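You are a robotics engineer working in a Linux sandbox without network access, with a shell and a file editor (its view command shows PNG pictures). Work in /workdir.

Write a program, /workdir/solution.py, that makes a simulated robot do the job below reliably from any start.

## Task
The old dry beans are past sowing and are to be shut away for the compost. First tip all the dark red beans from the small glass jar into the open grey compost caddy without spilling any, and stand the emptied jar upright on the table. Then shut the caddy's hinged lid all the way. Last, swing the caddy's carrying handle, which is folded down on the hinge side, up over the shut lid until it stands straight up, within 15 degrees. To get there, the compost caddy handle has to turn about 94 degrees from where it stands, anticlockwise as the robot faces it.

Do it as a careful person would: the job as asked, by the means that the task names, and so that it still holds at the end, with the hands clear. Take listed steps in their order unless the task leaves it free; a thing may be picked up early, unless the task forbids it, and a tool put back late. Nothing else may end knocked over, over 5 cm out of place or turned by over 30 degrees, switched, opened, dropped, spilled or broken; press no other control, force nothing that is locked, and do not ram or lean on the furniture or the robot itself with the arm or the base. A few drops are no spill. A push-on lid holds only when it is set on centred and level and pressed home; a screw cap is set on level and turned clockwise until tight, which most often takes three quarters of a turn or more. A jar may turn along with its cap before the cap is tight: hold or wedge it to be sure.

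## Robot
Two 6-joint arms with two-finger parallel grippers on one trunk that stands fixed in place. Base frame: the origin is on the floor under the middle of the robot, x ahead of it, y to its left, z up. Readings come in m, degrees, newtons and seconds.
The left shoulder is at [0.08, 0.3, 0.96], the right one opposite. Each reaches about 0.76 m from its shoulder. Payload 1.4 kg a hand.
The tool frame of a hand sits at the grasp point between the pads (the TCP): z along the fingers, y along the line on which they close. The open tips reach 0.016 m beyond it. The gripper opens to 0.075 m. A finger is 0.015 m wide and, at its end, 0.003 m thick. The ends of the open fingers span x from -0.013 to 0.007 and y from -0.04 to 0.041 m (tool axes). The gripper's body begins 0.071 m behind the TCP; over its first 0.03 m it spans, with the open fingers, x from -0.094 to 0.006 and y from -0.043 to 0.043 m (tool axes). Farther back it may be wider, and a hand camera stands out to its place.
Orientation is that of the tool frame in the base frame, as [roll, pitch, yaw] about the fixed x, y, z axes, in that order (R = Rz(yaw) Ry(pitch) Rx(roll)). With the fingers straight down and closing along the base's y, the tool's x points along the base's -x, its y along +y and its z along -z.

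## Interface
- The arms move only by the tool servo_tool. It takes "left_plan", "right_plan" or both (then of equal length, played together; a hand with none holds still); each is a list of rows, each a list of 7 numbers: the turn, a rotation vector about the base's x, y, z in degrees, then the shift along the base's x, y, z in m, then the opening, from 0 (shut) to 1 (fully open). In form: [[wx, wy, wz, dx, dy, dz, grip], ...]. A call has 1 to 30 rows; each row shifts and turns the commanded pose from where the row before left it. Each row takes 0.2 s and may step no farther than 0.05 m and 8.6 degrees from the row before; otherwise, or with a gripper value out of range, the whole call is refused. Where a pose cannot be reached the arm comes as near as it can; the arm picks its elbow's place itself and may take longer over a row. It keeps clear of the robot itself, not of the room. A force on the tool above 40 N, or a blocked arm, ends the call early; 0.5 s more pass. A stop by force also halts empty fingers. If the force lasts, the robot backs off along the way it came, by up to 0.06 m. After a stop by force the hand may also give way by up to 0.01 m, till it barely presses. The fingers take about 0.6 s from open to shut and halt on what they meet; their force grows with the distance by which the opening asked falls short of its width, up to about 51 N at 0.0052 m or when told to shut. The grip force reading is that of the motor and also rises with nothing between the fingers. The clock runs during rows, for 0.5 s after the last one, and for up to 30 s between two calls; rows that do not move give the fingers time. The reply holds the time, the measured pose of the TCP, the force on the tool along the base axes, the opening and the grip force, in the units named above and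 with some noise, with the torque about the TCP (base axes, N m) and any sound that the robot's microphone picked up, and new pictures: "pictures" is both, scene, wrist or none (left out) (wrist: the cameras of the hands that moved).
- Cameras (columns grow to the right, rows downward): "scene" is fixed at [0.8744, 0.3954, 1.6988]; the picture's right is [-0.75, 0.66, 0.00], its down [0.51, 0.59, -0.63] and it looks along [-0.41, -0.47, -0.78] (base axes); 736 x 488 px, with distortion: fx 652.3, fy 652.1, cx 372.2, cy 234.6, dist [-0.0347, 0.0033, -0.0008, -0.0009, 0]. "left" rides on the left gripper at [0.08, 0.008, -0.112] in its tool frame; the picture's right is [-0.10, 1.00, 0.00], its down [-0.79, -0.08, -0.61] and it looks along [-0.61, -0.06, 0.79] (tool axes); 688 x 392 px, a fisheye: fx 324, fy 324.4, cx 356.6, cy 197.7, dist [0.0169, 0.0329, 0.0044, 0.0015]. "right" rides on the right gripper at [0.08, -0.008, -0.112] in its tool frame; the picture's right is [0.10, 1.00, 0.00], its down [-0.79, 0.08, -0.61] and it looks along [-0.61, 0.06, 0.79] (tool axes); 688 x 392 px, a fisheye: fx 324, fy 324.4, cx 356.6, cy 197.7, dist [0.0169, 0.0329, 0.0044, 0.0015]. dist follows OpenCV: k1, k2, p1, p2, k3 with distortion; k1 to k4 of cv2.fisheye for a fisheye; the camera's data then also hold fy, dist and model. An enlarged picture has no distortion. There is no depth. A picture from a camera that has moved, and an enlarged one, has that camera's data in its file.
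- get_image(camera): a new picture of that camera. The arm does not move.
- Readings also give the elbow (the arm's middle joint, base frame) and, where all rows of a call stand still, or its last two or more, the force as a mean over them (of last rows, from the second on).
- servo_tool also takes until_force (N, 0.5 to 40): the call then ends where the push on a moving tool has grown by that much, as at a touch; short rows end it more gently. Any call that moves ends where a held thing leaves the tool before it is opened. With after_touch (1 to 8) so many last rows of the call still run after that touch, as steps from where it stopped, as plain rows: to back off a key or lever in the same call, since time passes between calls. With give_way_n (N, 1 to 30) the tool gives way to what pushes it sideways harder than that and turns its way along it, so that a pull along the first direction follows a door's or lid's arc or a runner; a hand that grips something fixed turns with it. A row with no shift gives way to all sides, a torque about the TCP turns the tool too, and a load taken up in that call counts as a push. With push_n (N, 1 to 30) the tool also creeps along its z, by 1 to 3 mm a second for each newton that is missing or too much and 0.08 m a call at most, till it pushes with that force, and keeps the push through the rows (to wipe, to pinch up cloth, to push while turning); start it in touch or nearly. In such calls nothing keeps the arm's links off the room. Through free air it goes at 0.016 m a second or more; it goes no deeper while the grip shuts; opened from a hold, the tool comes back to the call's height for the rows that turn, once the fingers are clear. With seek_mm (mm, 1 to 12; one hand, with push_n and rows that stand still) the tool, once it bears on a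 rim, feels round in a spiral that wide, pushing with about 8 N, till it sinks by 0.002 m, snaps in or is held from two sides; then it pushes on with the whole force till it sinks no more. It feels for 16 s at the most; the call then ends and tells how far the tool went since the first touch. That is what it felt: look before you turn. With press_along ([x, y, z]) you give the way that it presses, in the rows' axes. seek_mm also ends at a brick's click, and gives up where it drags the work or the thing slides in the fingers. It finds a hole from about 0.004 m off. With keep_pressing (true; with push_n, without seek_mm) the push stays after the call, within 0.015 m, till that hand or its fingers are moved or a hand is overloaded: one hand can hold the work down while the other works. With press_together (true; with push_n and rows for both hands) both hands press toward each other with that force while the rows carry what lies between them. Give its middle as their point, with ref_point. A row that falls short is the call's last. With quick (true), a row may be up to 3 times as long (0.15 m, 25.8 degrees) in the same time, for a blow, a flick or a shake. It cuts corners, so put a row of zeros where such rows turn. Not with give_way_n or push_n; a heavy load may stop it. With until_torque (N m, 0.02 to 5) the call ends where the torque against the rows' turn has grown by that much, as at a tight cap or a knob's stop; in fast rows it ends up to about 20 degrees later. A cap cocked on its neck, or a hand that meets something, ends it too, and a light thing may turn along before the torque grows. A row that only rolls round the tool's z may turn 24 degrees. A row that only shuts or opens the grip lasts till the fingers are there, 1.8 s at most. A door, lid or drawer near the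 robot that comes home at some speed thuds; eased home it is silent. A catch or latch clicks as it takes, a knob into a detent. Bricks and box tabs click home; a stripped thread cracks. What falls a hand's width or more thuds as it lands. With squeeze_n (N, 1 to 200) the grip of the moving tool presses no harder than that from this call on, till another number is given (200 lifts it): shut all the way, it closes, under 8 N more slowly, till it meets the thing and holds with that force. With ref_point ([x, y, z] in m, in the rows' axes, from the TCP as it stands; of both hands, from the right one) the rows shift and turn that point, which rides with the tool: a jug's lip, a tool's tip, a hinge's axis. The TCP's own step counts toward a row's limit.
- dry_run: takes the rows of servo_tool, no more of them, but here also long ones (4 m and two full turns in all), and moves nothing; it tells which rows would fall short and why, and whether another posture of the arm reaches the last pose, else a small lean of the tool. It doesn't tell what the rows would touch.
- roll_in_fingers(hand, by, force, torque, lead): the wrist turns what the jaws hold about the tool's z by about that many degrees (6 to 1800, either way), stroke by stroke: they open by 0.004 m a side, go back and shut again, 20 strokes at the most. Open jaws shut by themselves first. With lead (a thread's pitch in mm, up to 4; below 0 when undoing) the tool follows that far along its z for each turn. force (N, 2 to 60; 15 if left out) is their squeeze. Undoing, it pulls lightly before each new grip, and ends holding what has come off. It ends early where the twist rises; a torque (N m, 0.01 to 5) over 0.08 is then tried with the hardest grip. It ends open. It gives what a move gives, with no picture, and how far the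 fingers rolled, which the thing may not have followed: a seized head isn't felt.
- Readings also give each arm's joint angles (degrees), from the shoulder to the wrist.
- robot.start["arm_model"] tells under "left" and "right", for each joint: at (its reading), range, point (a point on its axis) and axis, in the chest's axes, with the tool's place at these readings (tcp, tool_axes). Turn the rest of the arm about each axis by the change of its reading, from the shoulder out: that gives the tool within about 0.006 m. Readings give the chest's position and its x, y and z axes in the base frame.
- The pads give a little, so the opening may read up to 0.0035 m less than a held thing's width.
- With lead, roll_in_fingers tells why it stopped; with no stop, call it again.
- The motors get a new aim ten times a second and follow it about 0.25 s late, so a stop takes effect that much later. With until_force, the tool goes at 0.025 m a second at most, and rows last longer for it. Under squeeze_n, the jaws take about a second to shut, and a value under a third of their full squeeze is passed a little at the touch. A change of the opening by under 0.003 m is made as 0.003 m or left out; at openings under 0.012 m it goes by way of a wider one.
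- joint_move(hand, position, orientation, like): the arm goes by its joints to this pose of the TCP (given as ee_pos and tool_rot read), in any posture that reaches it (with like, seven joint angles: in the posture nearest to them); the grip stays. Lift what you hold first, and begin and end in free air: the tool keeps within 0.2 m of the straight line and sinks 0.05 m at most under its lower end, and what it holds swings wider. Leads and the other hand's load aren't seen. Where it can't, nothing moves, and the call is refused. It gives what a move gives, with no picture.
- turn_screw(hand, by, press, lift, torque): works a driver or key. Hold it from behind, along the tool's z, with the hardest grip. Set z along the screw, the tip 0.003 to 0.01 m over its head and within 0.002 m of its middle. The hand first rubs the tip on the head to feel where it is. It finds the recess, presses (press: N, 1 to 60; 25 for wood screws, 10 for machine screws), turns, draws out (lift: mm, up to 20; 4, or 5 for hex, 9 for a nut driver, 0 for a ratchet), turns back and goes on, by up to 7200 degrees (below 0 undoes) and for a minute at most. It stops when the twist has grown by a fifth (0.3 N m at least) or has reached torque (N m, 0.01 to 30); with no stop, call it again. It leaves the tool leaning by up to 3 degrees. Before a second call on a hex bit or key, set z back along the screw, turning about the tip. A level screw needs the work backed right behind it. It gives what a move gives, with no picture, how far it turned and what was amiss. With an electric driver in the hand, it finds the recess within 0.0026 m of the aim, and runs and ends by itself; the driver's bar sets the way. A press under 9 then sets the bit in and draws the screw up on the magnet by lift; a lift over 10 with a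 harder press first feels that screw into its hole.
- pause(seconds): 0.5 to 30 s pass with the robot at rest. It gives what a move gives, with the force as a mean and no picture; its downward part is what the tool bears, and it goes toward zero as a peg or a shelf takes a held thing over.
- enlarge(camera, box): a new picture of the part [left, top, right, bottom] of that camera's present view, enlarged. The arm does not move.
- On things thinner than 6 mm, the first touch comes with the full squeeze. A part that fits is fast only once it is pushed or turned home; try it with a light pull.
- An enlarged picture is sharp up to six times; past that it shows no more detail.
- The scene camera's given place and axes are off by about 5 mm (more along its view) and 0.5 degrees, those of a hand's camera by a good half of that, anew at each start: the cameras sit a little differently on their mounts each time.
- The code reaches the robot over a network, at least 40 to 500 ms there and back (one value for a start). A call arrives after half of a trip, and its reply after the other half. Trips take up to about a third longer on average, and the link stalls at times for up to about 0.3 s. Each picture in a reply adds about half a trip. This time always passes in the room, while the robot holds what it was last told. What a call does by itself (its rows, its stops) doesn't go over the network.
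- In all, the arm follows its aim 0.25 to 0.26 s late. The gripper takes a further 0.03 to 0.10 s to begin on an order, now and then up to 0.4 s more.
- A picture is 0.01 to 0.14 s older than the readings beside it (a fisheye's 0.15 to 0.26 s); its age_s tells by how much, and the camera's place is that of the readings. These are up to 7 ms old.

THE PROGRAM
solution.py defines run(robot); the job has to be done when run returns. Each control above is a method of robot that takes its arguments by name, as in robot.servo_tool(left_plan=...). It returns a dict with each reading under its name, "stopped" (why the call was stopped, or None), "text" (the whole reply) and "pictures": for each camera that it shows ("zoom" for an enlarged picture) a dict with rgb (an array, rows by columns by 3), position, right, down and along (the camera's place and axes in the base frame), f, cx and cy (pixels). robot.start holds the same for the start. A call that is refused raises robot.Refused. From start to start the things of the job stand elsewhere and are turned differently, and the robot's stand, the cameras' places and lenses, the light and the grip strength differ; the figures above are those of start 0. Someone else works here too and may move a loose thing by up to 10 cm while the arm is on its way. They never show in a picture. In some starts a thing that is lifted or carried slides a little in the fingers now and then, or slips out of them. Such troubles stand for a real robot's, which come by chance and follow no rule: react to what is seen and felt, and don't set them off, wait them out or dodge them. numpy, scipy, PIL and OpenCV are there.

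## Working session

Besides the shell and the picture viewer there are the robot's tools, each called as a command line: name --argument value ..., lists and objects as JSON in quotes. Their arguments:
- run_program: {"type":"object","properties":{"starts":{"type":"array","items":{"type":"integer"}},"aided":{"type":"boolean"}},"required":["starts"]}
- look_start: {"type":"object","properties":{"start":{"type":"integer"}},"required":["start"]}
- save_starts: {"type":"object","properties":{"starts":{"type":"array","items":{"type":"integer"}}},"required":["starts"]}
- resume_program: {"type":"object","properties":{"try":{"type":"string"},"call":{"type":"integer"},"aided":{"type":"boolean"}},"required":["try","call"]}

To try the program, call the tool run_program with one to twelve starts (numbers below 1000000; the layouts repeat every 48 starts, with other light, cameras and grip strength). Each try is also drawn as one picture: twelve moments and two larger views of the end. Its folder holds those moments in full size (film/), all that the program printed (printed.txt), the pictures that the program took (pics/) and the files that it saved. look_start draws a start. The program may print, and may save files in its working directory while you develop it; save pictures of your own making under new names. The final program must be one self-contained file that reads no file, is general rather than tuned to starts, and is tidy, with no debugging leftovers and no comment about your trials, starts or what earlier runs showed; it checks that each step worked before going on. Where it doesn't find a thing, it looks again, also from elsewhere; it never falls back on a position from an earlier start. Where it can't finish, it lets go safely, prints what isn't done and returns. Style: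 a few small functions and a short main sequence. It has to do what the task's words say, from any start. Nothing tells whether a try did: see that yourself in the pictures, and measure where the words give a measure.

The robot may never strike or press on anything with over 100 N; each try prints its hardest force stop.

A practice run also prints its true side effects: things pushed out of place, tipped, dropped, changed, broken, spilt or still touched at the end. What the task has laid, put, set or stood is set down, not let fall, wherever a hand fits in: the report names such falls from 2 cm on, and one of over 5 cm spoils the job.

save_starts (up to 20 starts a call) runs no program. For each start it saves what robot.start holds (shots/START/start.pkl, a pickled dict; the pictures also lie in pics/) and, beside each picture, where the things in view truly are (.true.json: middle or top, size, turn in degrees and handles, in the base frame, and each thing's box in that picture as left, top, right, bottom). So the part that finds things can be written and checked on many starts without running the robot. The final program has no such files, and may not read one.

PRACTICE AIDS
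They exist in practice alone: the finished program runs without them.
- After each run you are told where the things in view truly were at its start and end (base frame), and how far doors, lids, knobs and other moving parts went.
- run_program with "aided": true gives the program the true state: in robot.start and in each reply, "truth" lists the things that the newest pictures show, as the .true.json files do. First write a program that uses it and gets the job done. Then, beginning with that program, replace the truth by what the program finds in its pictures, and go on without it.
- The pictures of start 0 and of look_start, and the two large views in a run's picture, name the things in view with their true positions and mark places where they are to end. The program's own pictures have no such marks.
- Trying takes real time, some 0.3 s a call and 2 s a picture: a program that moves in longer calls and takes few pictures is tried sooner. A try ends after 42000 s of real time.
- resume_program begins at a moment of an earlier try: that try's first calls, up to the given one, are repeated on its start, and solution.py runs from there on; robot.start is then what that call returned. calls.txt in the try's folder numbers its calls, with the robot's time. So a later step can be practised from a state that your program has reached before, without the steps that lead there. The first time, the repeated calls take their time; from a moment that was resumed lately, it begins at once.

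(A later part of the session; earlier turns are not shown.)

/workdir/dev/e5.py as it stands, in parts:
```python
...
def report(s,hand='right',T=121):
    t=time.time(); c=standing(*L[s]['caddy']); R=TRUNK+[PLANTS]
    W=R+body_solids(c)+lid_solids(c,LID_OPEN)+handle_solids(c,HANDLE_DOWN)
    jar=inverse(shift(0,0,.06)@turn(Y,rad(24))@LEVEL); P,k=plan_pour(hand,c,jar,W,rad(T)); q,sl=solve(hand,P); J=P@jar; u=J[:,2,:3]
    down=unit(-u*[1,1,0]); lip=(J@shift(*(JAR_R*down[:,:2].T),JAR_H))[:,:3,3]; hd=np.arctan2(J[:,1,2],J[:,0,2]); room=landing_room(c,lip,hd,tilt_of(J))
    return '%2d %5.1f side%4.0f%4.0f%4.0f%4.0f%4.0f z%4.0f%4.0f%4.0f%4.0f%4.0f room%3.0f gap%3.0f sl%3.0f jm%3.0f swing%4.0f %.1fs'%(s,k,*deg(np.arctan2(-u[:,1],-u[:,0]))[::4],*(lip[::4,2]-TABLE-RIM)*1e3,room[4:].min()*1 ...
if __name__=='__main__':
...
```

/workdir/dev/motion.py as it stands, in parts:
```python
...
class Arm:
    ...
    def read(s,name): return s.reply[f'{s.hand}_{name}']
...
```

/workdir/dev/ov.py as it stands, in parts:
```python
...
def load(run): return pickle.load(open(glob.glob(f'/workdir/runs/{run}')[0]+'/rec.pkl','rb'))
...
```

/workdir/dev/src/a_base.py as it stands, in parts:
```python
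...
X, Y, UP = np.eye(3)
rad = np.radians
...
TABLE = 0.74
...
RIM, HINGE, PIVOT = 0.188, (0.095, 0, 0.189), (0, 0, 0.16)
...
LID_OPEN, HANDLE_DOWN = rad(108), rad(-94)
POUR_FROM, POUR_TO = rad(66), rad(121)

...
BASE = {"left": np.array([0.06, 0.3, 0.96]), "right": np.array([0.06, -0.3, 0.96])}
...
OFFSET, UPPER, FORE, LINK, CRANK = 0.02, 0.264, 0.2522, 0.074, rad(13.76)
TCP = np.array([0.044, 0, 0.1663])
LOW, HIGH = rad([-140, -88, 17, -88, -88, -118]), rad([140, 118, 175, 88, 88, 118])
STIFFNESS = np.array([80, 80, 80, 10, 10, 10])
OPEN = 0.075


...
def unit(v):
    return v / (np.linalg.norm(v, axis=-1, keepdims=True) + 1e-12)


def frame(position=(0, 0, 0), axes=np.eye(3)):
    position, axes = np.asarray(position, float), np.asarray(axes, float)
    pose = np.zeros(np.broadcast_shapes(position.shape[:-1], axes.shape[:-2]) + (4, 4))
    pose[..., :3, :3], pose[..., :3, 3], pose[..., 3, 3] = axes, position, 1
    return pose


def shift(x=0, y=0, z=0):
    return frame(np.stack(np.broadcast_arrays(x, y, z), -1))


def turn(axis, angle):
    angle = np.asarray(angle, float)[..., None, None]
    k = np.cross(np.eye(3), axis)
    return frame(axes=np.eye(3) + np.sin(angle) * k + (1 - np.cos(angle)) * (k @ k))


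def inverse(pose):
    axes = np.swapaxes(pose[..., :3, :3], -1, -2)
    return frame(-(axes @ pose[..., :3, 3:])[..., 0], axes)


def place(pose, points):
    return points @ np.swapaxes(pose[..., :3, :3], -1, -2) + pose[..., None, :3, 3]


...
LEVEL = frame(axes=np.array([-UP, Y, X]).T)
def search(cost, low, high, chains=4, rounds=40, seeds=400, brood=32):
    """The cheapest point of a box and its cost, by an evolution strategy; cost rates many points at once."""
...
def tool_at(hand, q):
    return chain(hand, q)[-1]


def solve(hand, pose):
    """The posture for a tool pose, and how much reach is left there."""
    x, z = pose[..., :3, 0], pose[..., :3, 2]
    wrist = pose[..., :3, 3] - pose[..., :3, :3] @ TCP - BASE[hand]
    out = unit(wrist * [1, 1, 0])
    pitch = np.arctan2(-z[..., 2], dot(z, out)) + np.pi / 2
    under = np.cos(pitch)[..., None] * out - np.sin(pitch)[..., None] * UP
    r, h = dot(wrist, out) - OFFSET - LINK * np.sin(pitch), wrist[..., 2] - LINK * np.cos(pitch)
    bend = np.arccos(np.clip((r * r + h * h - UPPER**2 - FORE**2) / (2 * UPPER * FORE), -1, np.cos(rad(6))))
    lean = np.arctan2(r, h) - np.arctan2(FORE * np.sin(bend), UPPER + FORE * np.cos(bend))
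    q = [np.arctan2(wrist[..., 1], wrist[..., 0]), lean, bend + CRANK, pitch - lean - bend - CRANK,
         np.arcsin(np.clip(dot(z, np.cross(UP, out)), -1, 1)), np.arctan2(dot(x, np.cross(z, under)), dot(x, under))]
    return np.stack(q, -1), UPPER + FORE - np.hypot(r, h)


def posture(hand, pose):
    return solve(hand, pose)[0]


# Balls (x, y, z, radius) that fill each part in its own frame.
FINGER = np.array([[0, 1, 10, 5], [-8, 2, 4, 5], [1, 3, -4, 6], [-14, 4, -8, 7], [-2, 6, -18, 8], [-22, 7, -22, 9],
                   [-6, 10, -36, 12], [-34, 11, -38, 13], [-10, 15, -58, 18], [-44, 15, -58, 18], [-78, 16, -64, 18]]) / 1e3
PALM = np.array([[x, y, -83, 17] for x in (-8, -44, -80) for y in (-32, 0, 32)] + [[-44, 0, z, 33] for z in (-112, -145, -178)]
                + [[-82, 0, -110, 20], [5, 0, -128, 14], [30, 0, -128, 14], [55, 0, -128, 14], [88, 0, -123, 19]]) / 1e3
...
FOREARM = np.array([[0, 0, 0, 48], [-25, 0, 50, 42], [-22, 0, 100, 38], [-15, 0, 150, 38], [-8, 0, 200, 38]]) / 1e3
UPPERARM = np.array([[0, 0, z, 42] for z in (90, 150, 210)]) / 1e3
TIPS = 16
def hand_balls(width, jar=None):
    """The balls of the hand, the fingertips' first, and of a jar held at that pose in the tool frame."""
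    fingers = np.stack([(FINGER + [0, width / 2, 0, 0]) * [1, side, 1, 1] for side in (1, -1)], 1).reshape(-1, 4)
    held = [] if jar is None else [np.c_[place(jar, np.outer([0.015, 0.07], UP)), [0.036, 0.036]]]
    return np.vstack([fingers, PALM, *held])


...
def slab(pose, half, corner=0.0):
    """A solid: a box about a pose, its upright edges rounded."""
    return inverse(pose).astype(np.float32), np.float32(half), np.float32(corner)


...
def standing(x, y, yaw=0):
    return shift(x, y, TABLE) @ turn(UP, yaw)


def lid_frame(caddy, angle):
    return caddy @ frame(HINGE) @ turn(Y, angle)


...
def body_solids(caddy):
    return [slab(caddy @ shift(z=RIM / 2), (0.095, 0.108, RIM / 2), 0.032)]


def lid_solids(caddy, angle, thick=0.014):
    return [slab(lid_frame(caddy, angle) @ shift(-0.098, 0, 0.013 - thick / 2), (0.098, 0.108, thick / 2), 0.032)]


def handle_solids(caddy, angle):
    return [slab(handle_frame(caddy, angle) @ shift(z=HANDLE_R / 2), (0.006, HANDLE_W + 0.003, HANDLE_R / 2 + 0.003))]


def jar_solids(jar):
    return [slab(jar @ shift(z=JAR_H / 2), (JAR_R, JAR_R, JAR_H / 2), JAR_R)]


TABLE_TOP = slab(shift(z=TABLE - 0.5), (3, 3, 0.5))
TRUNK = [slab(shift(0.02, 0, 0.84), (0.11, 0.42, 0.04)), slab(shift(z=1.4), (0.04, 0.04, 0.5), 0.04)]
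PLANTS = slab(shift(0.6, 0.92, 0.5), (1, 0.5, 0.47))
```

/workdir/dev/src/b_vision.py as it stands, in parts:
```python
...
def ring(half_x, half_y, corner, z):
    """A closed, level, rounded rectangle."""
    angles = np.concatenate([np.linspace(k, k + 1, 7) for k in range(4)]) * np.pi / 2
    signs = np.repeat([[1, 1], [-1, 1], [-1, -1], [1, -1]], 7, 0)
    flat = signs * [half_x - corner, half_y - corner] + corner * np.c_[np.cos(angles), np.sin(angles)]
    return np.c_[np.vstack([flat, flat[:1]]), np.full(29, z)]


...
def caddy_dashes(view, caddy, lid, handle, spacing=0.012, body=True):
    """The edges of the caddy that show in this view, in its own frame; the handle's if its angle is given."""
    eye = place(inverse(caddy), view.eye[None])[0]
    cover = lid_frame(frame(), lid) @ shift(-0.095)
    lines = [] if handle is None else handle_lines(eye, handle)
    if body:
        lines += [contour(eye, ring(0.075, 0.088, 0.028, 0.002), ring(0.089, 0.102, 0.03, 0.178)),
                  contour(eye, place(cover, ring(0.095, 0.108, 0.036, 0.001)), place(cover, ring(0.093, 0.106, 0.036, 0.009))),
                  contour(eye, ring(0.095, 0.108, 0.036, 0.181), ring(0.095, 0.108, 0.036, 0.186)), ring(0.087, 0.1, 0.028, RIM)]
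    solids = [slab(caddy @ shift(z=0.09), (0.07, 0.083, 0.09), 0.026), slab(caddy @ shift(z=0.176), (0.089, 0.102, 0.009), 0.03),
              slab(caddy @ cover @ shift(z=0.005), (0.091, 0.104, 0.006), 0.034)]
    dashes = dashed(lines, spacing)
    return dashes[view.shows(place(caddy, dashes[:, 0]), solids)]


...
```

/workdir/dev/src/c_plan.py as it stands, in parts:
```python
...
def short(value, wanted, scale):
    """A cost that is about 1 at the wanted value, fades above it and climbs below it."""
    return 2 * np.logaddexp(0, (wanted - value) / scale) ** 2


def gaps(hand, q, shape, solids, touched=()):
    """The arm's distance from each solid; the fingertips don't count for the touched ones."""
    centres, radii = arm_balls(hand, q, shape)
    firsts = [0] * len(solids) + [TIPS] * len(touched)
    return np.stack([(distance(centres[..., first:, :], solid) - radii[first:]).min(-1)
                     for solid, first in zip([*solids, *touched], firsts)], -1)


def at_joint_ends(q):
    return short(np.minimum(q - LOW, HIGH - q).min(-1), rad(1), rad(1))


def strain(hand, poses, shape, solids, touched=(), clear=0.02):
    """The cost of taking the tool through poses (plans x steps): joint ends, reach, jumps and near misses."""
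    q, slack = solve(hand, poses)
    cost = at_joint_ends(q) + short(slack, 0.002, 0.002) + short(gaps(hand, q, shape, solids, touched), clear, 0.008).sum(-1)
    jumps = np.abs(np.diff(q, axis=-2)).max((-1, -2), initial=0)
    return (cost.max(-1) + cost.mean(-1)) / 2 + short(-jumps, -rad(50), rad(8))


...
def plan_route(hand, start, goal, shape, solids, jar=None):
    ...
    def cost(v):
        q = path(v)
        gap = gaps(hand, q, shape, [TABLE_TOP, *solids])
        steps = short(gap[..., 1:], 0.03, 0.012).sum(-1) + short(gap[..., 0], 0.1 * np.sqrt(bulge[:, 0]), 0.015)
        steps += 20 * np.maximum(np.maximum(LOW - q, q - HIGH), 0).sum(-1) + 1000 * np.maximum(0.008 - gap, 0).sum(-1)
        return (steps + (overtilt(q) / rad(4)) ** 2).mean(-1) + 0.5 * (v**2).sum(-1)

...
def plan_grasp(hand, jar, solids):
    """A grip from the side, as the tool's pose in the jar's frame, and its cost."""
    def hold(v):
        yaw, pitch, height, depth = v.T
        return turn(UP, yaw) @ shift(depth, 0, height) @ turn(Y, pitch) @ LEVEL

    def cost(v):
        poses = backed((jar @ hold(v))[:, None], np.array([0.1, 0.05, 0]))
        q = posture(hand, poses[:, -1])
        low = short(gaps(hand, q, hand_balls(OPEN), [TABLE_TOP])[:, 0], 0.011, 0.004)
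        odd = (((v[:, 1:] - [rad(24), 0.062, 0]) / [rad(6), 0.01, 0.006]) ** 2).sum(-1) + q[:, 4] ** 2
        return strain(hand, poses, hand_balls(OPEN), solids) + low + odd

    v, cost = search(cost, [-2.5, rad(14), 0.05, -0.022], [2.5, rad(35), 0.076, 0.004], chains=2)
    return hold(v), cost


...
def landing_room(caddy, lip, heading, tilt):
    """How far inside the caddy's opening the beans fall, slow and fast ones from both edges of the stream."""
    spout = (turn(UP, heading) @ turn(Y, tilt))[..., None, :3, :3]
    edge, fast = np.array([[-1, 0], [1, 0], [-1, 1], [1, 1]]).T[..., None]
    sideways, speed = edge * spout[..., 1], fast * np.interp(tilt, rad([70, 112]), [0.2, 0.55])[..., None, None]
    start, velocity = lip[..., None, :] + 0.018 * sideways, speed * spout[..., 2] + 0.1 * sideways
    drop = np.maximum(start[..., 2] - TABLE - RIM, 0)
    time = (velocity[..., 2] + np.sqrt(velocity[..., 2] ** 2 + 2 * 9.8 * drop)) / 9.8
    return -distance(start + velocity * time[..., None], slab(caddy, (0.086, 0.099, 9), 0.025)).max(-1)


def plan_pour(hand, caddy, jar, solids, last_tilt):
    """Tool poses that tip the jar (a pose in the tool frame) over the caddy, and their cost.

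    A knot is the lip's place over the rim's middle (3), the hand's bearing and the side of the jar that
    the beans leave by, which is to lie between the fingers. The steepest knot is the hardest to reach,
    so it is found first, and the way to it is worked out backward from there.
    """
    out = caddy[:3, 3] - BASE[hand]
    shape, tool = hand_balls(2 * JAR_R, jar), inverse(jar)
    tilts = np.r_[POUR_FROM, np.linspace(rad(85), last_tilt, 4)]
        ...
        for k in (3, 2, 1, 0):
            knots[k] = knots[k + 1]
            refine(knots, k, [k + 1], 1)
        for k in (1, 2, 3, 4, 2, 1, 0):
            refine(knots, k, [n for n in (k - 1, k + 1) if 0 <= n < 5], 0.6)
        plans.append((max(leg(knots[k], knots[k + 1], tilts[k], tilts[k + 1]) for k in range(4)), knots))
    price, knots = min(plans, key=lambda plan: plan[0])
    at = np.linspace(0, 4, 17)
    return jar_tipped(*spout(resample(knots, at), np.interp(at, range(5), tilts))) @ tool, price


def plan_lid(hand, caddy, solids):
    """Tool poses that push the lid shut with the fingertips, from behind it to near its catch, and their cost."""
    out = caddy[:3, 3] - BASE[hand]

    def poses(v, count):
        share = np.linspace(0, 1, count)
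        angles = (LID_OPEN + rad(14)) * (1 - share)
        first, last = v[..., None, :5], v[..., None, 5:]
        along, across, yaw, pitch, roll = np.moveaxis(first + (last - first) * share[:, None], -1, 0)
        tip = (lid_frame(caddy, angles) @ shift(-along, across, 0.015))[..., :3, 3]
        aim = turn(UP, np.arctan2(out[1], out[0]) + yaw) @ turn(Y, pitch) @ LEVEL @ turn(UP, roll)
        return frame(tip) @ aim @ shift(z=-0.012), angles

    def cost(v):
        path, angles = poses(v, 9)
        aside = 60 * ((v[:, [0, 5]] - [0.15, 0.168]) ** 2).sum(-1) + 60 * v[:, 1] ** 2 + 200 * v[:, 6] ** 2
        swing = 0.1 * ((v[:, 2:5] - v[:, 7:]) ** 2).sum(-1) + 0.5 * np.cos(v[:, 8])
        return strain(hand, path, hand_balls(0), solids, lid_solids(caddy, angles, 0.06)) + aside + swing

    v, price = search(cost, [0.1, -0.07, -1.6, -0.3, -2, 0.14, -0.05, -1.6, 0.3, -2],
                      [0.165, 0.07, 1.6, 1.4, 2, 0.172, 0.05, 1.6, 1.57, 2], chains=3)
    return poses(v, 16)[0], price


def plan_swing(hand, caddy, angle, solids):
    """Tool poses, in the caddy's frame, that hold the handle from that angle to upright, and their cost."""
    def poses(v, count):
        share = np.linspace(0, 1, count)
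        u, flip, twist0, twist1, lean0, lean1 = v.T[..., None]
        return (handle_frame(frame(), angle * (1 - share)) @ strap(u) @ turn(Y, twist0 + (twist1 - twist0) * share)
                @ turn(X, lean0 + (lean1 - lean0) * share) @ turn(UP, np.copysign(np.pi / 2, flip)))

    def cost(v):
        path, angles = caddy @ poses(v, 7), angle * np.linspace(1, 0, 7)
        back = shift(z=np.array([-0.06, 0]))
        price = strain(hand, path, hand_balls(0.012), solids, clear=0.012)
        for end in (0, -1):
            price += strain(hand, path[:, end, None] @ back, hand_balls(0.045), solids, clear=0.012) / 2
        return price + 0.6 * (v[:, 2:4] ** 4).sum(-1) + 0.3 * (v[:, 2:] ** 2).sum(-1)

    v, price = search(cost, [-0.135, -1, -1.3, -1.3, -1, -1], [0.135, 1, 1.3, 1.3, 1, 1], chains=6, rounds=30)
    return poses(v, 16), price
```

```bash
cd /workdir/dev; cp -r src src_020; python - <<'E'
import re
def sub(f,a,b,n=1):
    s=open(f).read(); assert s.count(a)>=1,(f,a); open(f,'w').write(s.replace(a,b) if n==0 else s.replace(a,b,n))
A='src/a_base.py'
sub(A,'POUR_FROM, POUR_TO = rad(66), rad(121)','POUR_FROM, POUR_TO = rad(66), rad(123)')
sub(A,'LOW, HIGH = rad([-140, -88, 17, -88, -88, -118]), rad([140, 118, 175, 88, 88, 118])',
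 'LOW, HIGH = rad([-140, -88, 26, -88, -88, -118]), rad([140, 118, 165, 88, 88, 118])\nREACH, FOLD, EASY_REACH = 0.5123, rad(178), 0.69')
sub(A,'''    bend = np.arccos(np.clip((r * r + h * h - UPPER**2 - FORE**2) / (2 * UPPER * FORE), -1, np.cos(rad(6))))''',
'''    span = np.clip(np.hypot(r, h), 0.05, REACH)
    bend = np.arccos((span**2 - UPPER**2 - FORE**2) / (2 * UPPER * FORE))''')
sub(A,'UPPER + FORE - np.hypot(r, h)','REACH - np.hypot(r, h)')
sub(A,'''    return solve(hand, pose)[0]
''','''    return solve(hand, pose)[0]


def joint_room(q):
    """How far the arm is from a joint's end, and from folding its hand onto itself."""
    return np.minimum(np.minimum(q - LOW, HIGH - q).min(-1), FOLD - q[..., 2] - q[..., 3])
''')
sub(A,'for z in (90, 150, 210)','for z in (150, 210)')
sub(A,'TRUNK = [slab(shift(0.02, 0, 0.84), (0.11, 0.42, 0.04)), slab(shift(z=1.4), (0.04, 0.04, 0.5), 0.04)]',
 'TRUNK = [slab(shift(0.02, 0, 0.84), (0.135, 0.44, 0.065)), slab(shift(z=1.4), (0.06, 0.06, 0.5), 0.06)]')
sub(A,'''TABLE_TOP = slab(shift(z=TABLE - 0.5), (3, 3, 0.5))''','''def table_top(height=TABLE):
    return slab(shift(z=height - 0.5), (3, 3, 0.5))

''')
C='src/c_plan.py'
sub(C,'''def at_joint_ends(q):
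    return short(np.minimum(q - LOW, HIGH - q).min(-1), rad(1), rad(1))


''','')
sub(C,'''    cost = at_joint_ends(q) + short(slack, 0.002, 0.002) + short(gaps(hand, q, shape, solids, touched), clear, 0.008).sum(-1)
''','''    cost = short(joint_room(q), rad(0.5), rad(1)) + short(slack, 0, 0.002)
    cost += short(gaps(hand, q, shape, solids, touched), clear, 0.008).sum(-1)
''')
sub(C,'[TABLE_TOP, *solids]','[table_top(), *solids]')
sub(C,'20 * np.maximum(np.maximum(LOW - q, q - HIGH), 0).sum(-1)','40 * np.maximum(-joint_room(q), 0)')
sub(C,'''hand_balls(OPEN), [TABLE_TOP])[:, 0], 0.011, 0.004)''','''hand_balls(OPEN), [table_top(jar[2, 3])])[:, 0], 0.01, 0.004)''')
sub(C,'[-2.5, rad(14), 0.05, -0.022], [2.5, rad(35), 0.076, 0.004]','[-2.5, rad(14), 0.05, -0.026], [2.5, rad(35), 0.076, 0.004]')
sub(C,'(0.086, 0.099, 9)','(0.085, 0.098, 9)')
sub(C,'"""Tool poses that tip the jar (a pose in the tool frame) over the caddy, and their cost.','"""The poses through which the jar (held at a pose in the tool frame) is tipped over the caddy, and their cost.')
sub(C,'np.interp(at, range(5), tilts))) @ tool, price','np.interp(at, range(5), tilts))), price')
s=open(C).read()
a=s.index('def plan_lid'); b=s.index('def plan_swing')
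s=s[:a]+'''def fingertips_on(hand, lid, along, across, yaw, pitch, roll):
    """The tool's pose with its fingertips on the outside of the lid; yaw counts from the arm's outward line."""
    tip = (lid @ shift(-along, across, 0.015))[..., :3, 3]
    out = tip - BASE[hand]
    return frame(tip) @ turn(UP, np.arctan2(out[..., 1], out[..., 0]) + yaw) @ turn(Y, pitch) @ LEVEL @ turn(UP, roll) @ shift(z=-0.012)


def plan_nudge(hand, caddy, solids):
    """Tool poses that push the lid from behind until it sinks by its own weight, and their cost."""
    def poses(v, count):
        share = np.linspace(0, 1, count)
        angles = np.interp(share, [0, 1], [LID_OPEN + rad(15), rad(45)])
        first, last = v[..., None, :5], v[..., None, 5:]
        return fingertips_on(hand, lid_frame(caddy, angles), *np.moveaxis(first + (last - first) * share[:, None], -1, 0)), angles

    def cost(v):
        path, angles = poses(v, 7)
        aside = 200 * ((v[:, [0, 5]] - 0.14) ** 2).sum(-1) + 100 * (v[:, [1, 6]] ** 2).sum(-1)
        swing = 0.2 * ((v[:, 2:5] - v[:, 7:]) ** 2).sum(-1)
        return strain(hand, path, hand_balls(0), solids, lid_solids(caddy, angles, 0.06)) + aside + swing

    v, price = search(cost, [0.1, -0.07, -1.6, -0.3, -2] * 2, [0.16, 0.07, 1.6, 1.5, 2] * 2, chains=3)
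    return poses(v, 12)[0], price


def plan_press(hand, caddy, solids):
    """The tool's pose in which the arm presses on the lid's catch most stiffly, and its cost."""
    def pose(v):
        return fingertips_on(hand, lid_frame(caddy, 0), 0.155, *v.T)

    def cost(v):
        path = shift(z=np.array([0.04, 0])) @ pose(v)[:, None]
        give = (levers(hand, posture(hand, path[:, 1])) ** 2 / STIFFNESS).sum(-1)
        return strain(hand, path, hand_balls(0), solids, lid_solids(caddy, 0)) + 300 * give + 400 * v[:, 0] ** 2 + 0.1 * v[:, 3] ** 2

    v, price = search(cost, [-0.04, -1.5, 0.4, -2], [0.04, 1.5, 1.7, 2], chains=2, rounds=25)
    return pose(v), price


def plan_look(hand, near, target, solids):
    """A posture close to the near one in which the hand's camera has the target well in its picture."""
    def cost(v):
        pose = tool_at(hand, near + v)
        way = place(inverse(pose), target[None])[:, 0] - CAMERA
        askew = 30 * (1 - unit(way) @ GAZE) + 100 * (np.linalg.norm(way, axis=-1) - 0.33) ** 2
        return strain(hand, pose[:, None], hand_balls(OPEN), solids, clear=0.035) + askew + (v**2).sum(-1)

    return near + search(cost, [-0.7] * 6, [0.7] * 6, chains=2, rounds=25)[0]


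'''+s[b:]
s=s.replace('hand_balls(0.045), solids, clear=0.012) / 2','hand_balls(WIDE), solids, clear=0.012) / 2')
open(C,'w').write(s)
sub(A,'OPEN = 0.075\n','OPEN, WIDE = 0.075, 0.055\nCAMERA, GAZE = np.array([0.08, 0, -0.112]), np.array([-0.42, 0, 0.9075])\n')
sub(A,'''def joint_room(q):''','''def levers(hand, q):
    """How far the tool rises for each radian of each joint."""
    height = tool_at(hand, q[..., None, :] + 1e-4 * np.eye(7, 6))[..., 2, 3]
    return (height[..., :6] - height[..., 6:]) / 1e-4


def joint_room(q):''')
B='src/b_vision.py'
sub(B,'ring(0.087, 0.1, 0.028, RIM)','ring(0.086, 0.099, 0.028, RIM)')
E
cat > e10.py <<'E'
import sys,pickle,time; sys.path.insert(0,'/workdir/dev/src')
from c_plan import *
np.set_printoptions(precision=0,suppress=True,linewidth=170)
L=pickle.load(open('/workdir/dev/layouts.pkl','rb'))
deg=np.degrees
for s in range(int(sys.argv[1]),48,2):
    t=time.time(); c=standing(*L[s]['caddy']); j=standing(*L[s]['jar']); R=TRUNK+[PLANTS]
    W=R+body_solids(c)+lid_solids(c,LID_OPEN)+handle_solids(c,HANDLE_DOWN)
    h,k=plan_grasp('right',j,W); yaw=np.arctan2(h[1,2],h[0,2]); h0=turn(UP,-yaw)@h
    o='%2d G%4.1f p%2.0f h%2.0f d%3.0f'%(s,k,deg(-np.arcsin(h[2,2])),h0[2,3]*1e3,h0[0,3]*1e3)
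    W=R+[table_top()]+body_solids(c)+jar_solids(j)
    o+=' | N %5.1f %5.1f'%tuple(min(99,plan_nudge(h,c,W+handle_solids(c,HANDLE_DOWN))[1]) for h in BASE)
    S={h:plan_press(h,c,W+handle_solids(c,HANDLE_DOWN)) for h in BASE}; b=min(S,key=lambda h:S[h][1]); P=S[b][0]; lv=levers(b,posture(b,P))
    o+=' | P %s %4.1f pitch%3.0f give%4.1f wr%4.0f'%(b[0],S[b][1],deg(-np.arcsin(P[2,2])),(lv**2/STIFFNESS).sum()*1e3,np.abs(lv[3:]).max()*1e3)
    S={h:plan_swing(h,c,HANDLE_DOWN,W+lid_solids(c,0)) for h in BASE}; b=min(S,key=lambda h:S[h][1]); P=S[b][0]
    W2=W+lid_solids(c,0)+handle_solids(c,HANDLE_DOWN); near=posture(b,c@P[0]@shift(z=-.06)); tg=c[:3,3]+.15*UP; q=plan_look(b,near,tg,W2); way=place(inverse(tool_at(b,q)),tg[None])[0]-CAMERA
    o+=' | H %s %5.1f y%4.0f g%3.0f'%(b[0],S[b][1],P[0,1,3]*1e3,gaps(b,posture(b,c@P),hand_balls(.012),W+lid_solids(c,0)).min()*1e3)+' look %2.0f d%3.0f dq%3.0f'%(deg(np.arccos(unit(way)@GAZE)),np.linalg.norm(way)*1e3,deg(np.abs(q-near).max()))
    print(o,flush=True)
E
sed -i 's/q,sl=solve(hand,P); J=P@jar/J=P; q,sl=solve(hand,J@inverse(jar))/; s/T=121/T=123/; s/deg(np.minimum(q-LOW,HIGH-q).min())/deg(joint_room(q).min())/' e5.py
export OMP_NUM_THREADS=1; python e10.py 0 > a.txt & python e10.py 1 > b.txt; wait; sort -n a.txt b.txt
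```

```text
 0 G 0.1 p25 h63 d -0 | N   1.6   0.0 | P l  3.4 pitch 74 give 3.5 wr  25 | H l   0.6 y-111 g 15 look  3 d318 dq 20
 1 G 0.1 p25 h63 d -0 | N   2.4   0.1 | P l  4.0 pitch 60 give 5.4 wr  84 | H r   0.5 y-111 g 16 look  1 d322 dq 15
 2 G 3.6 p20 h71 d -6 | N  30.9   1.0 | P l  3.6 pitch 68 give 4.2 wr  51 | H r   0.5 y-110 g 16 look  1 d324 dq 12
 3 G 0.1 p25 h63 d -0 | N   0.1   0.0 | P l  4.8 pitch 48 give 7.5 wr 127 | H l   0.5 y-110 g 16 look  1 d323 dq 13
 4 G 8.9 p18 h76 d-12 | N   0.7   0.0 | P l  3.3 pitch 75 give 3.4 wr  20 | H l   0.6 y-111 g 15 look  2 d319 dq 18
 5 G 0.1 p25 h63 d -0 | N   0.1   3.2 | P l  3.3 pitch 76 give 3.3 wr  16 | H r   1.2 y 112 g 15 look  1 d325 dq 16
 6 G 3.2 p20 h71 d -6 | N   0.1   0.5 | P l  3.9 pitch 61 give 5.3 wr  79 | H r   0.5 y 111 g 16 look  1 d332 dq 16
 7 G 1.3 p25 h63 d -0 | N  31.2   0.1 | P l  4.0 pitch 61 give 5.3 wr  80 | H l   0.5 y-111 g 16 look  5 d312 dq 33
 8 G 0.1 p25 h63 d -0 | N   1.8   0.0 | P l  3.9 pitch 62 give 5.1 wr  74 | H l   0.5 y-111 g 16 look  1 d320 dq 15
 9 G 0.2 p24 h64 d -1 | N   0.0   0.1 | P r  4.6 pitch 50 give 7.1 wr 119 | H r   0.5 y 111 g 16 look  1 d330 dq 16
10 G 5.4 p19 h74 d -8 | N  28.5   1.6 | P l  3.6 pitch 66 give 4.4 wr  56 | H r   0.5 y-110 g 16 look  1 d324 dq 16
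11 G 5.4 p19 h74 d -8 | N   2.2   0.1 | P l  3.6 pitch 69 give 4.1 wr  46 | H r   0.5 y-110 g 16 look  2 d327 dq 19
12 G 2.1 p24 h64 d -1 | N  26.5   0.2 | P l  3.1 pitch 79 give 3.0 wr   2 | H r   0.5 y-110 g 16 look  1 d322 dq 16
13 G 0.6 p25 h63 d  0 | N   0.1   0.0 | P l  3.7 pitch 65 give 4.6 wr  61 | H l   0.6 y-109 g 15 look  1 d325 dq 14
14 G 5.0 p21 h71 d -5 | N  33.8   1.3 | P l  4.1 pitch 57 give 5.8 wr  93 | H r   0.5 y-110 g 16 look  0 d324 dq 14
15 G 0.1 p25 h63 d  0 | N   2.6  99.0 | P l  3.2 pitch 77 give 3.1 wr  10 | H l   7.5 y 109 g 12 look  2 d310 dq 22
16 G 0.2 p25 h63 d -0 | N   0.0   0.2 | P r  3.9 pitch 63 give 4.9 wr  70 | H r   0.6 y 111 g 15 look  1 d323 dq 13
17 G 0.1 p25 h63 d  0 | N   0.0   0.5 | P r  3.6 pitch 68 give 4.2 wr  49 | H r   0.6 y 111 g 15 look  1 d322 dq 16
18 G 1.5 p23 h66 d -2 | N   2.3  35.8 | P l  3.4 pitch 73 give 3.6 wr  28 | H l   0.5 y 111 g 16 look  3 d313 dq 27
19 G 0.1 p25 h63 d  0 | N   0.0   0.0 | P l  5.2 pitch 38 give 8.4 wr 137 | H r   0.7 y 109 g 14 look  3 d344 dq 22
20 G12.8 p17 h76 d-15 | N   0.1   3.1 | P l  4.8 pitch 48 give 7.6 wr 128 | H r   0.5 y 110 g 16 look  2 d319 dq 20
21 G 0.4 p25 h63 d -0 | N  26.3   2.3 | P l  3.2 pitch 77 give 3.2 wr  12 | H r   0.5 y-110 g 16 look  1 d322 dq 22
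22 G 9.2 p18 h76 d-12 | N  26.5   2.0 | P l  3.0 pitch 84 give 2.5 wr  17 | H r   0.5 y-110 g 16 look  1 d325 dq 19
23 G 0.1 p25 h63 d -0 | N   0.0   0.1 | P r  4.1 pitch 59 give 5.5 wr  85 | H r   0.6 y 111 g 15 look  1 d326 dq 13
24 G 7.7 p18 h76 d-10 | N   0.4  32.1 | P l  3.2 pitch 77 give 3.2 wr  10 | H l   0.8 y 111 g 14 look  1 d315 dq 19
25 G 0.1 p25 h63 d -0 | N   0.7  31.9 | P l  2.9 pitch 86 give 2.3 wr  26 | H l   2.6 y -97 g 15 look  3 d313 dq 29
26 G 0.1 p25 h63 d  0 | N   0.0   0.1 | P l  5.8 pitch 42 give 9.6 wr 161 | H r   0.5 y 110 g 16 look  1 d338 dq 16
27 G 0.1 p25 h63 d  0 | N   0.0   0.1 | P l  5.5 pitch 44 give 9.2 wr 154 | H r   0.5 y 111 g 16 look  1 d337 dq 14
28 G 5.6 p25 h71 d -0 | N  27.7   2.7 | P r  3.3 pitch 74 give 3.5 wr  22 | H r   0.5 y-110 g 16 look  2 d319 dq 26
29 G 7.8 p18 h76 d -9 | N   2.6  99.0 | P l  3.8 pitch 64 give 4.8 wr  67 | H l   0.6 y 112 g 16 look  1 d332 dq 23
30 G 0.1 p25 h63 d  0 | N   0.0   0.0 | P l  4.4 pitch 53 give 6.6 wr 108 | H l   0.5 y-111 g 16 look  4 d325 dq 23
31 G 0.2 p25 h63 d  0 | N  26.2   1.6 | P l  3.0 pitch 84 give 2.4 wr  20 | H r   0.5 y-110 g 16 look  1 d321 dq 21
32 G 0.1 p25 h63 d -0 | N   0.0   0.5 | P l  5.3 pitch 46 give 8.7 wr 146 | H r   0.5 y 110 g 16 look  0 d330 dq 13
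33 G 0.1 p25 h63 d -0 | N  22.7   0.0 | P l  2.9 pitch 87 give 2.1 wr  30 | H r   0.5 y-110 g 15 look  2 d328 dq 16
34 G 9.0 p18 h76 d-11 | N  26.2   0.1 | P l  3.3 pitch 75 give 3.3 wr  18 | H r   0.5 y-109 g 15 look  1 d325 dq 14
35 G 0.1 p25 h63 d -0 | N   0.0   1.0 | P l  4.5 pitch 50 give 6.7 wr 110 | H r   0.5 y 111 g 16 look  1 d326 dq 13
36 G 0.1 p25 h63 d -0 | N   0.1   3.3 | P l  4.0 pitch 60 give 5.3 wr  80 | H r   0.5 y 111 g 16 look  1 d319 dq 18
37 G 0.3 p25 h63 d -0 | N   0.0   0.0 | P r  4.4 pitch 54 give 6.4 wr 106 | H r   0.7 y -97 g 18 look  6 d341 dq 30
38 G 0.3 p25 h63 d -0 | N   0.0   2.4 | P r  3.7 pitch 65 give 4.6 wr  62 | H r   0.5 y 110 g 16 look  2 d317 dq 21
39 G 0.1 p25 h63 d -0 | N   1.0  99.0 | P l  4.8 pitch 49 give 7.5 wr 126 | H l   0.5 y 111 g 17 look  1 d327 dq 12
40 G 0.4 p25 h63 d  0 | N   0.0   0.7 | P r  2.9 pitch 86 give 2.1 wr  28 | H r   0.7 y -97 g 17 look 13 d298 dq 40
41 G 0.3 p25 h63 d  0 | N   0.1  28.2 | P l  3.7 pitch 67 give 4.4 wr  54 | H r   0.6 y 111 g 16 look  4 d328 dq 39
42 G 1.4 p25 h63 d -0 | N   0.7   0.0 | P l  3.5 pitch 71 give 3.8 wr  35 | H l   0.7 y-111 g 15 look  1 d321 dq 17
43 G 0.1 p25 h63 d  0 | N   0.0   0.0 | P r  6.8 pitch 28 give11.6 wr 189 | H r   0.5 y 110 g 16 look  1 d335 dq 15
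44 G 0.2 p25 h63 d -0 | N   0.0   0.0 | P r  5.9 pitch 34 give10.3 wr 171 | H r   0.5 y 111 g 16 look  1 d335 dq 13
45 G 0.1 p25 h63 d  0 | N   0.0   0.0 | P r  6.0 pitch 31 give10.2 wr 169 | H r   0.5 y 110 g 16 look  2 d344 dq 18
46 G 0.9 p24 h65 d -1 | N   0.0   0.0 | P r  4.5 pitch 52 give 6.8 wr 113 | H r   0.5 y 111 g 16 look  1 d330 dq 16
47 G 0.2 p25 h63 d  0 | N   0.2   0.0 | P l  3.3 pitch 75 give 3.4 wr  18 | H l   0.7 y  97 g 18 look 12 d331 dq 40
```

```bash
cd /workdir/dev; export OMP_NUM_THREADS=1; python e5.py 0 > a.txt & python e5.py 1 > b.txt; wait; sort -n a.txt b.txt
```

```text
 0   0.4 side  46  31  25  18  16 z  79  53  47  46  63 room 44 gap 44 sl  6 jm  4 swing  76 3.3s
 1   2.5 side  80  80  66  49  50 z 197 185 140  74  81 room 30 gap 30 sl  1 jm  1 swing  72 12.7s
 2   1.2 side -56 -50 -42 -40 -45 z  77  52  51  68 115 room 36 gap 32 sl  6 jm  2 swing  71 3.0s
 3   2.0 side  73  72  63  42  49 z 193 172 137  84  79 room 36 gap 30 sl  3 jm  2 swing  52 13.9s
 4   0.3 side  43  31  22  16  13 z  79  54  46  45  62 room 46 gap 45 sl  8 jm  4 swing  73 3.2s
 5   0.6 side  45  40  35  34  37 z  79  53  46  70 120 room 44 gap 40 sl  8 jm  3 swing  62 3.5s
 6   0.6 side -36 -31 -25 -15 -12 z  76  56  45  42  57 room 38 gap 35 sl  5 jm  3 swing  70 3.1s
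 7   0.7 side -40 -35 -33 -29 -32 z  78  52  47 100 168 room 46 gap 40 sl  8 jm  4 swing  65 3.3s
 8   0.3 side  43  30  22  15  15 z  80  55  47  45  64 room 46 gap 45 sl  6 jm  5 swing  73 3.6s
 9   0.7 side -34 -30 -22 -12  -8 z  75  53  44  43  54 room 37 gap 34 sl  6 jm  3 swing  70 3.5s
10   0.6 side -44 -38 -35 -34 -35 z  78  53  47  72 121 room 44 gap 40 sl  8 jm  4 swing  62 3.4s
11   3.0 side  80  81  68  50  52 z 196 184 146  73  80 room 27 gap 27 sl  2 jm  1 swing  69 14.6s
12   0.6 side -31 -30 -30 -31 -29 z  78  52  47  72 136 room 43 gap 40 sl 15 jm  4 swing  56 3.2s
13   2.2 side  75  73  65  47  50 z 198 175 143 107  80 room 35 gap 29 sl  3 jm  2 swing  52 14.7s
14   1.3 side -60 -53 -46 -44 -50 z  78  52  54  68 110 room 37 gap 34 sl  5 jm  2 swing  72 13.5s
15   0.6 side -55 -50 -43 -39 -41 z  79  54  51  64  80 room 42 gap 41 sl  5 jm  3 swing  65 3.6s
16   0.6 side  31  30  30  32  30 z  78  52  47  73 135 room 43 gap 40 sl 10 jm  4 swing  57 3.8s
17   0.6 side  29  28  29  32  32 z  78  52  47  74 123 room 44 gap 40 sl 14 jm  4 swing  53 3.9s
18   0.3 side -38 -33 -27 -18 -14 z  79  54  46  45  61 room 49 gap 43 sl  9 jm  4 swing  60 3.8s
19   1.7 side -70 -65 -60 -44 -37 z 192 157 165 125  80 room 37 gap 28 sl  3 jm  2 swing  53 15.3s
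20   0.6 side  52  44  37  35  39 z  79  53  46  61  92 room 41 gap 40 sl  7 jm  3 swing  69 3.7s
21   0.5 side -36 -32 -32 -30 -29 z  78  53  46  60 102 room 43 gap 38 sl  9 jm  4 swing  63 4.2s
22   0.6 side -44 -38 -33 -33 -32 z  78  53  46  65 108 room 44 gap 38 sl  8 jm  4 swing  64 3.6s
23   0.6 side  33  31  29  31  28 z  77  52  47  72 150 room 43 gap 40 sl  9 jm  4 swing  61 3.9s
24   0.3 side -32 -29 -25 -15 -10 z  75  54  46  44  58 room 48 gap 43 sl  8 jm  8 swing  57 3.8s
25   0.3 side -33 -32 -28 -18 -16 z  73  53  46  46  62 room 47 gap 43 sl  8 jm  8 swing  51 4.1s
26   1.1 side -70 -69 -52 -41 -47 z 180 163 111  62  84 room 36 gap 36 sl  4 jm  3 swing  68 3.5s
27   3.1 side -78 -80 -68 -51 -53 z 193 182 144  77  80 room 29 gap 26 sl  2 jm  1 swing  67 14.4s
28   0.4 side -26 -26 -26 -25 -23 z  78  53  44  53  83 room 44 gap 39 sl 15 jm  3 swing  60 3.4s
29   0.4 side  51  46  39  35  37 z  78  54  49  61  80 room 48 gap 43 sl  5 jm  3 swing  62 3.6s
30   2.9 side  71  68  62  57  45 z 165 164 167 179 138 room 31 gap 27 sl  2 jm  1 swing  63 14.2s
31   0.6 side -29 -30 -32 -32 -31 z  78  52  46  64 110 room 43 gap 39 sl 20 jm  4 swing  55 3.5s
32   1.6 side -59 -53 -47 -46 -52 z  75  55  54  67  83 room 26 gap 30 sl  4 jm  2 swing  55 16.4s
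33   0.5 side  38  30  24  15  12 z  76  53  45  44  57 room 39 gap 36 sl  6 jm  3 swing  71 3.6s
34   0.7 side -24 -25 -28 -23 -23 z  68  53  48 115 164 room 47 gap 40 sl 14 jm 15 swing  78 3.7s
35   0.6 side  44  38  33  33  33 z  78  53  47  74 127 room 44 gap 40 sl  9 jm  3 swing  62 3.9s
36   0.5 side  47  42  34  32  33 z  79  54  45  60  88 room 43 gap 38 sl  8 jm  3 swing  67 4.0s
37   0.3 side -29 -20 -13  -6  -2 z  79  55  47  44  52 room 47 gap 43 sl  7 jm  4 swing  68 3.3s
38   0.5 side  32  30  30  29  25 z  78  52  44  57 101 room 43 gap 39 sl 10 jm  4 swing  61 3.7s
39   2.9 side -61 -64 -57 -52 -54 z  71  54  62  71  79 room 29 gap 29 sl  2 jm  1 swing  49 13.7s
40   0.6 side  29  29  30  32  29 z  78  53  48  75 129 room 44 gap 40 sl134 jm  4 swing  58 3.6s
41   0.3 side  34  26  20  12  13 z  78  53  45  45  67 room 48 gap 42 sl  8 jm  4 swing  67 3.5s
42   0.3 side  27  17   9   4   1 z  80  54  46  44  53 room 51 gap 44 sl  9 jm  6 swing  67 3.6s
43   1.2 side -70 -71 -55 -43 -46 z 182 167 118  64  83 room 35 gap 35 sl  4 jm  2 swing  62 3.5s
44   0.6 side -59 -40 -34 -34 -35 z  78  53  47  61  78 room 31 gap 35 sl  4 jm  3 swing  84 3.6s
45   0.4 side -56 -40 -33 -29 -32 z  79  55  49  56  74 room 44 gap 42 sl  6 jm  4 swing  75 3.5s
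46   0.5 side -32 -28 -19  -8  -4 z  75  53  44  42  50 room 39 gap 36 sl  6 jm  3 swing  70 3.6s
47   0.7 side  64  55  48  37  38 z 181 132 107  79  77 room 42 gap 37 sl  5 jm  3 swing  62 3.4s
```

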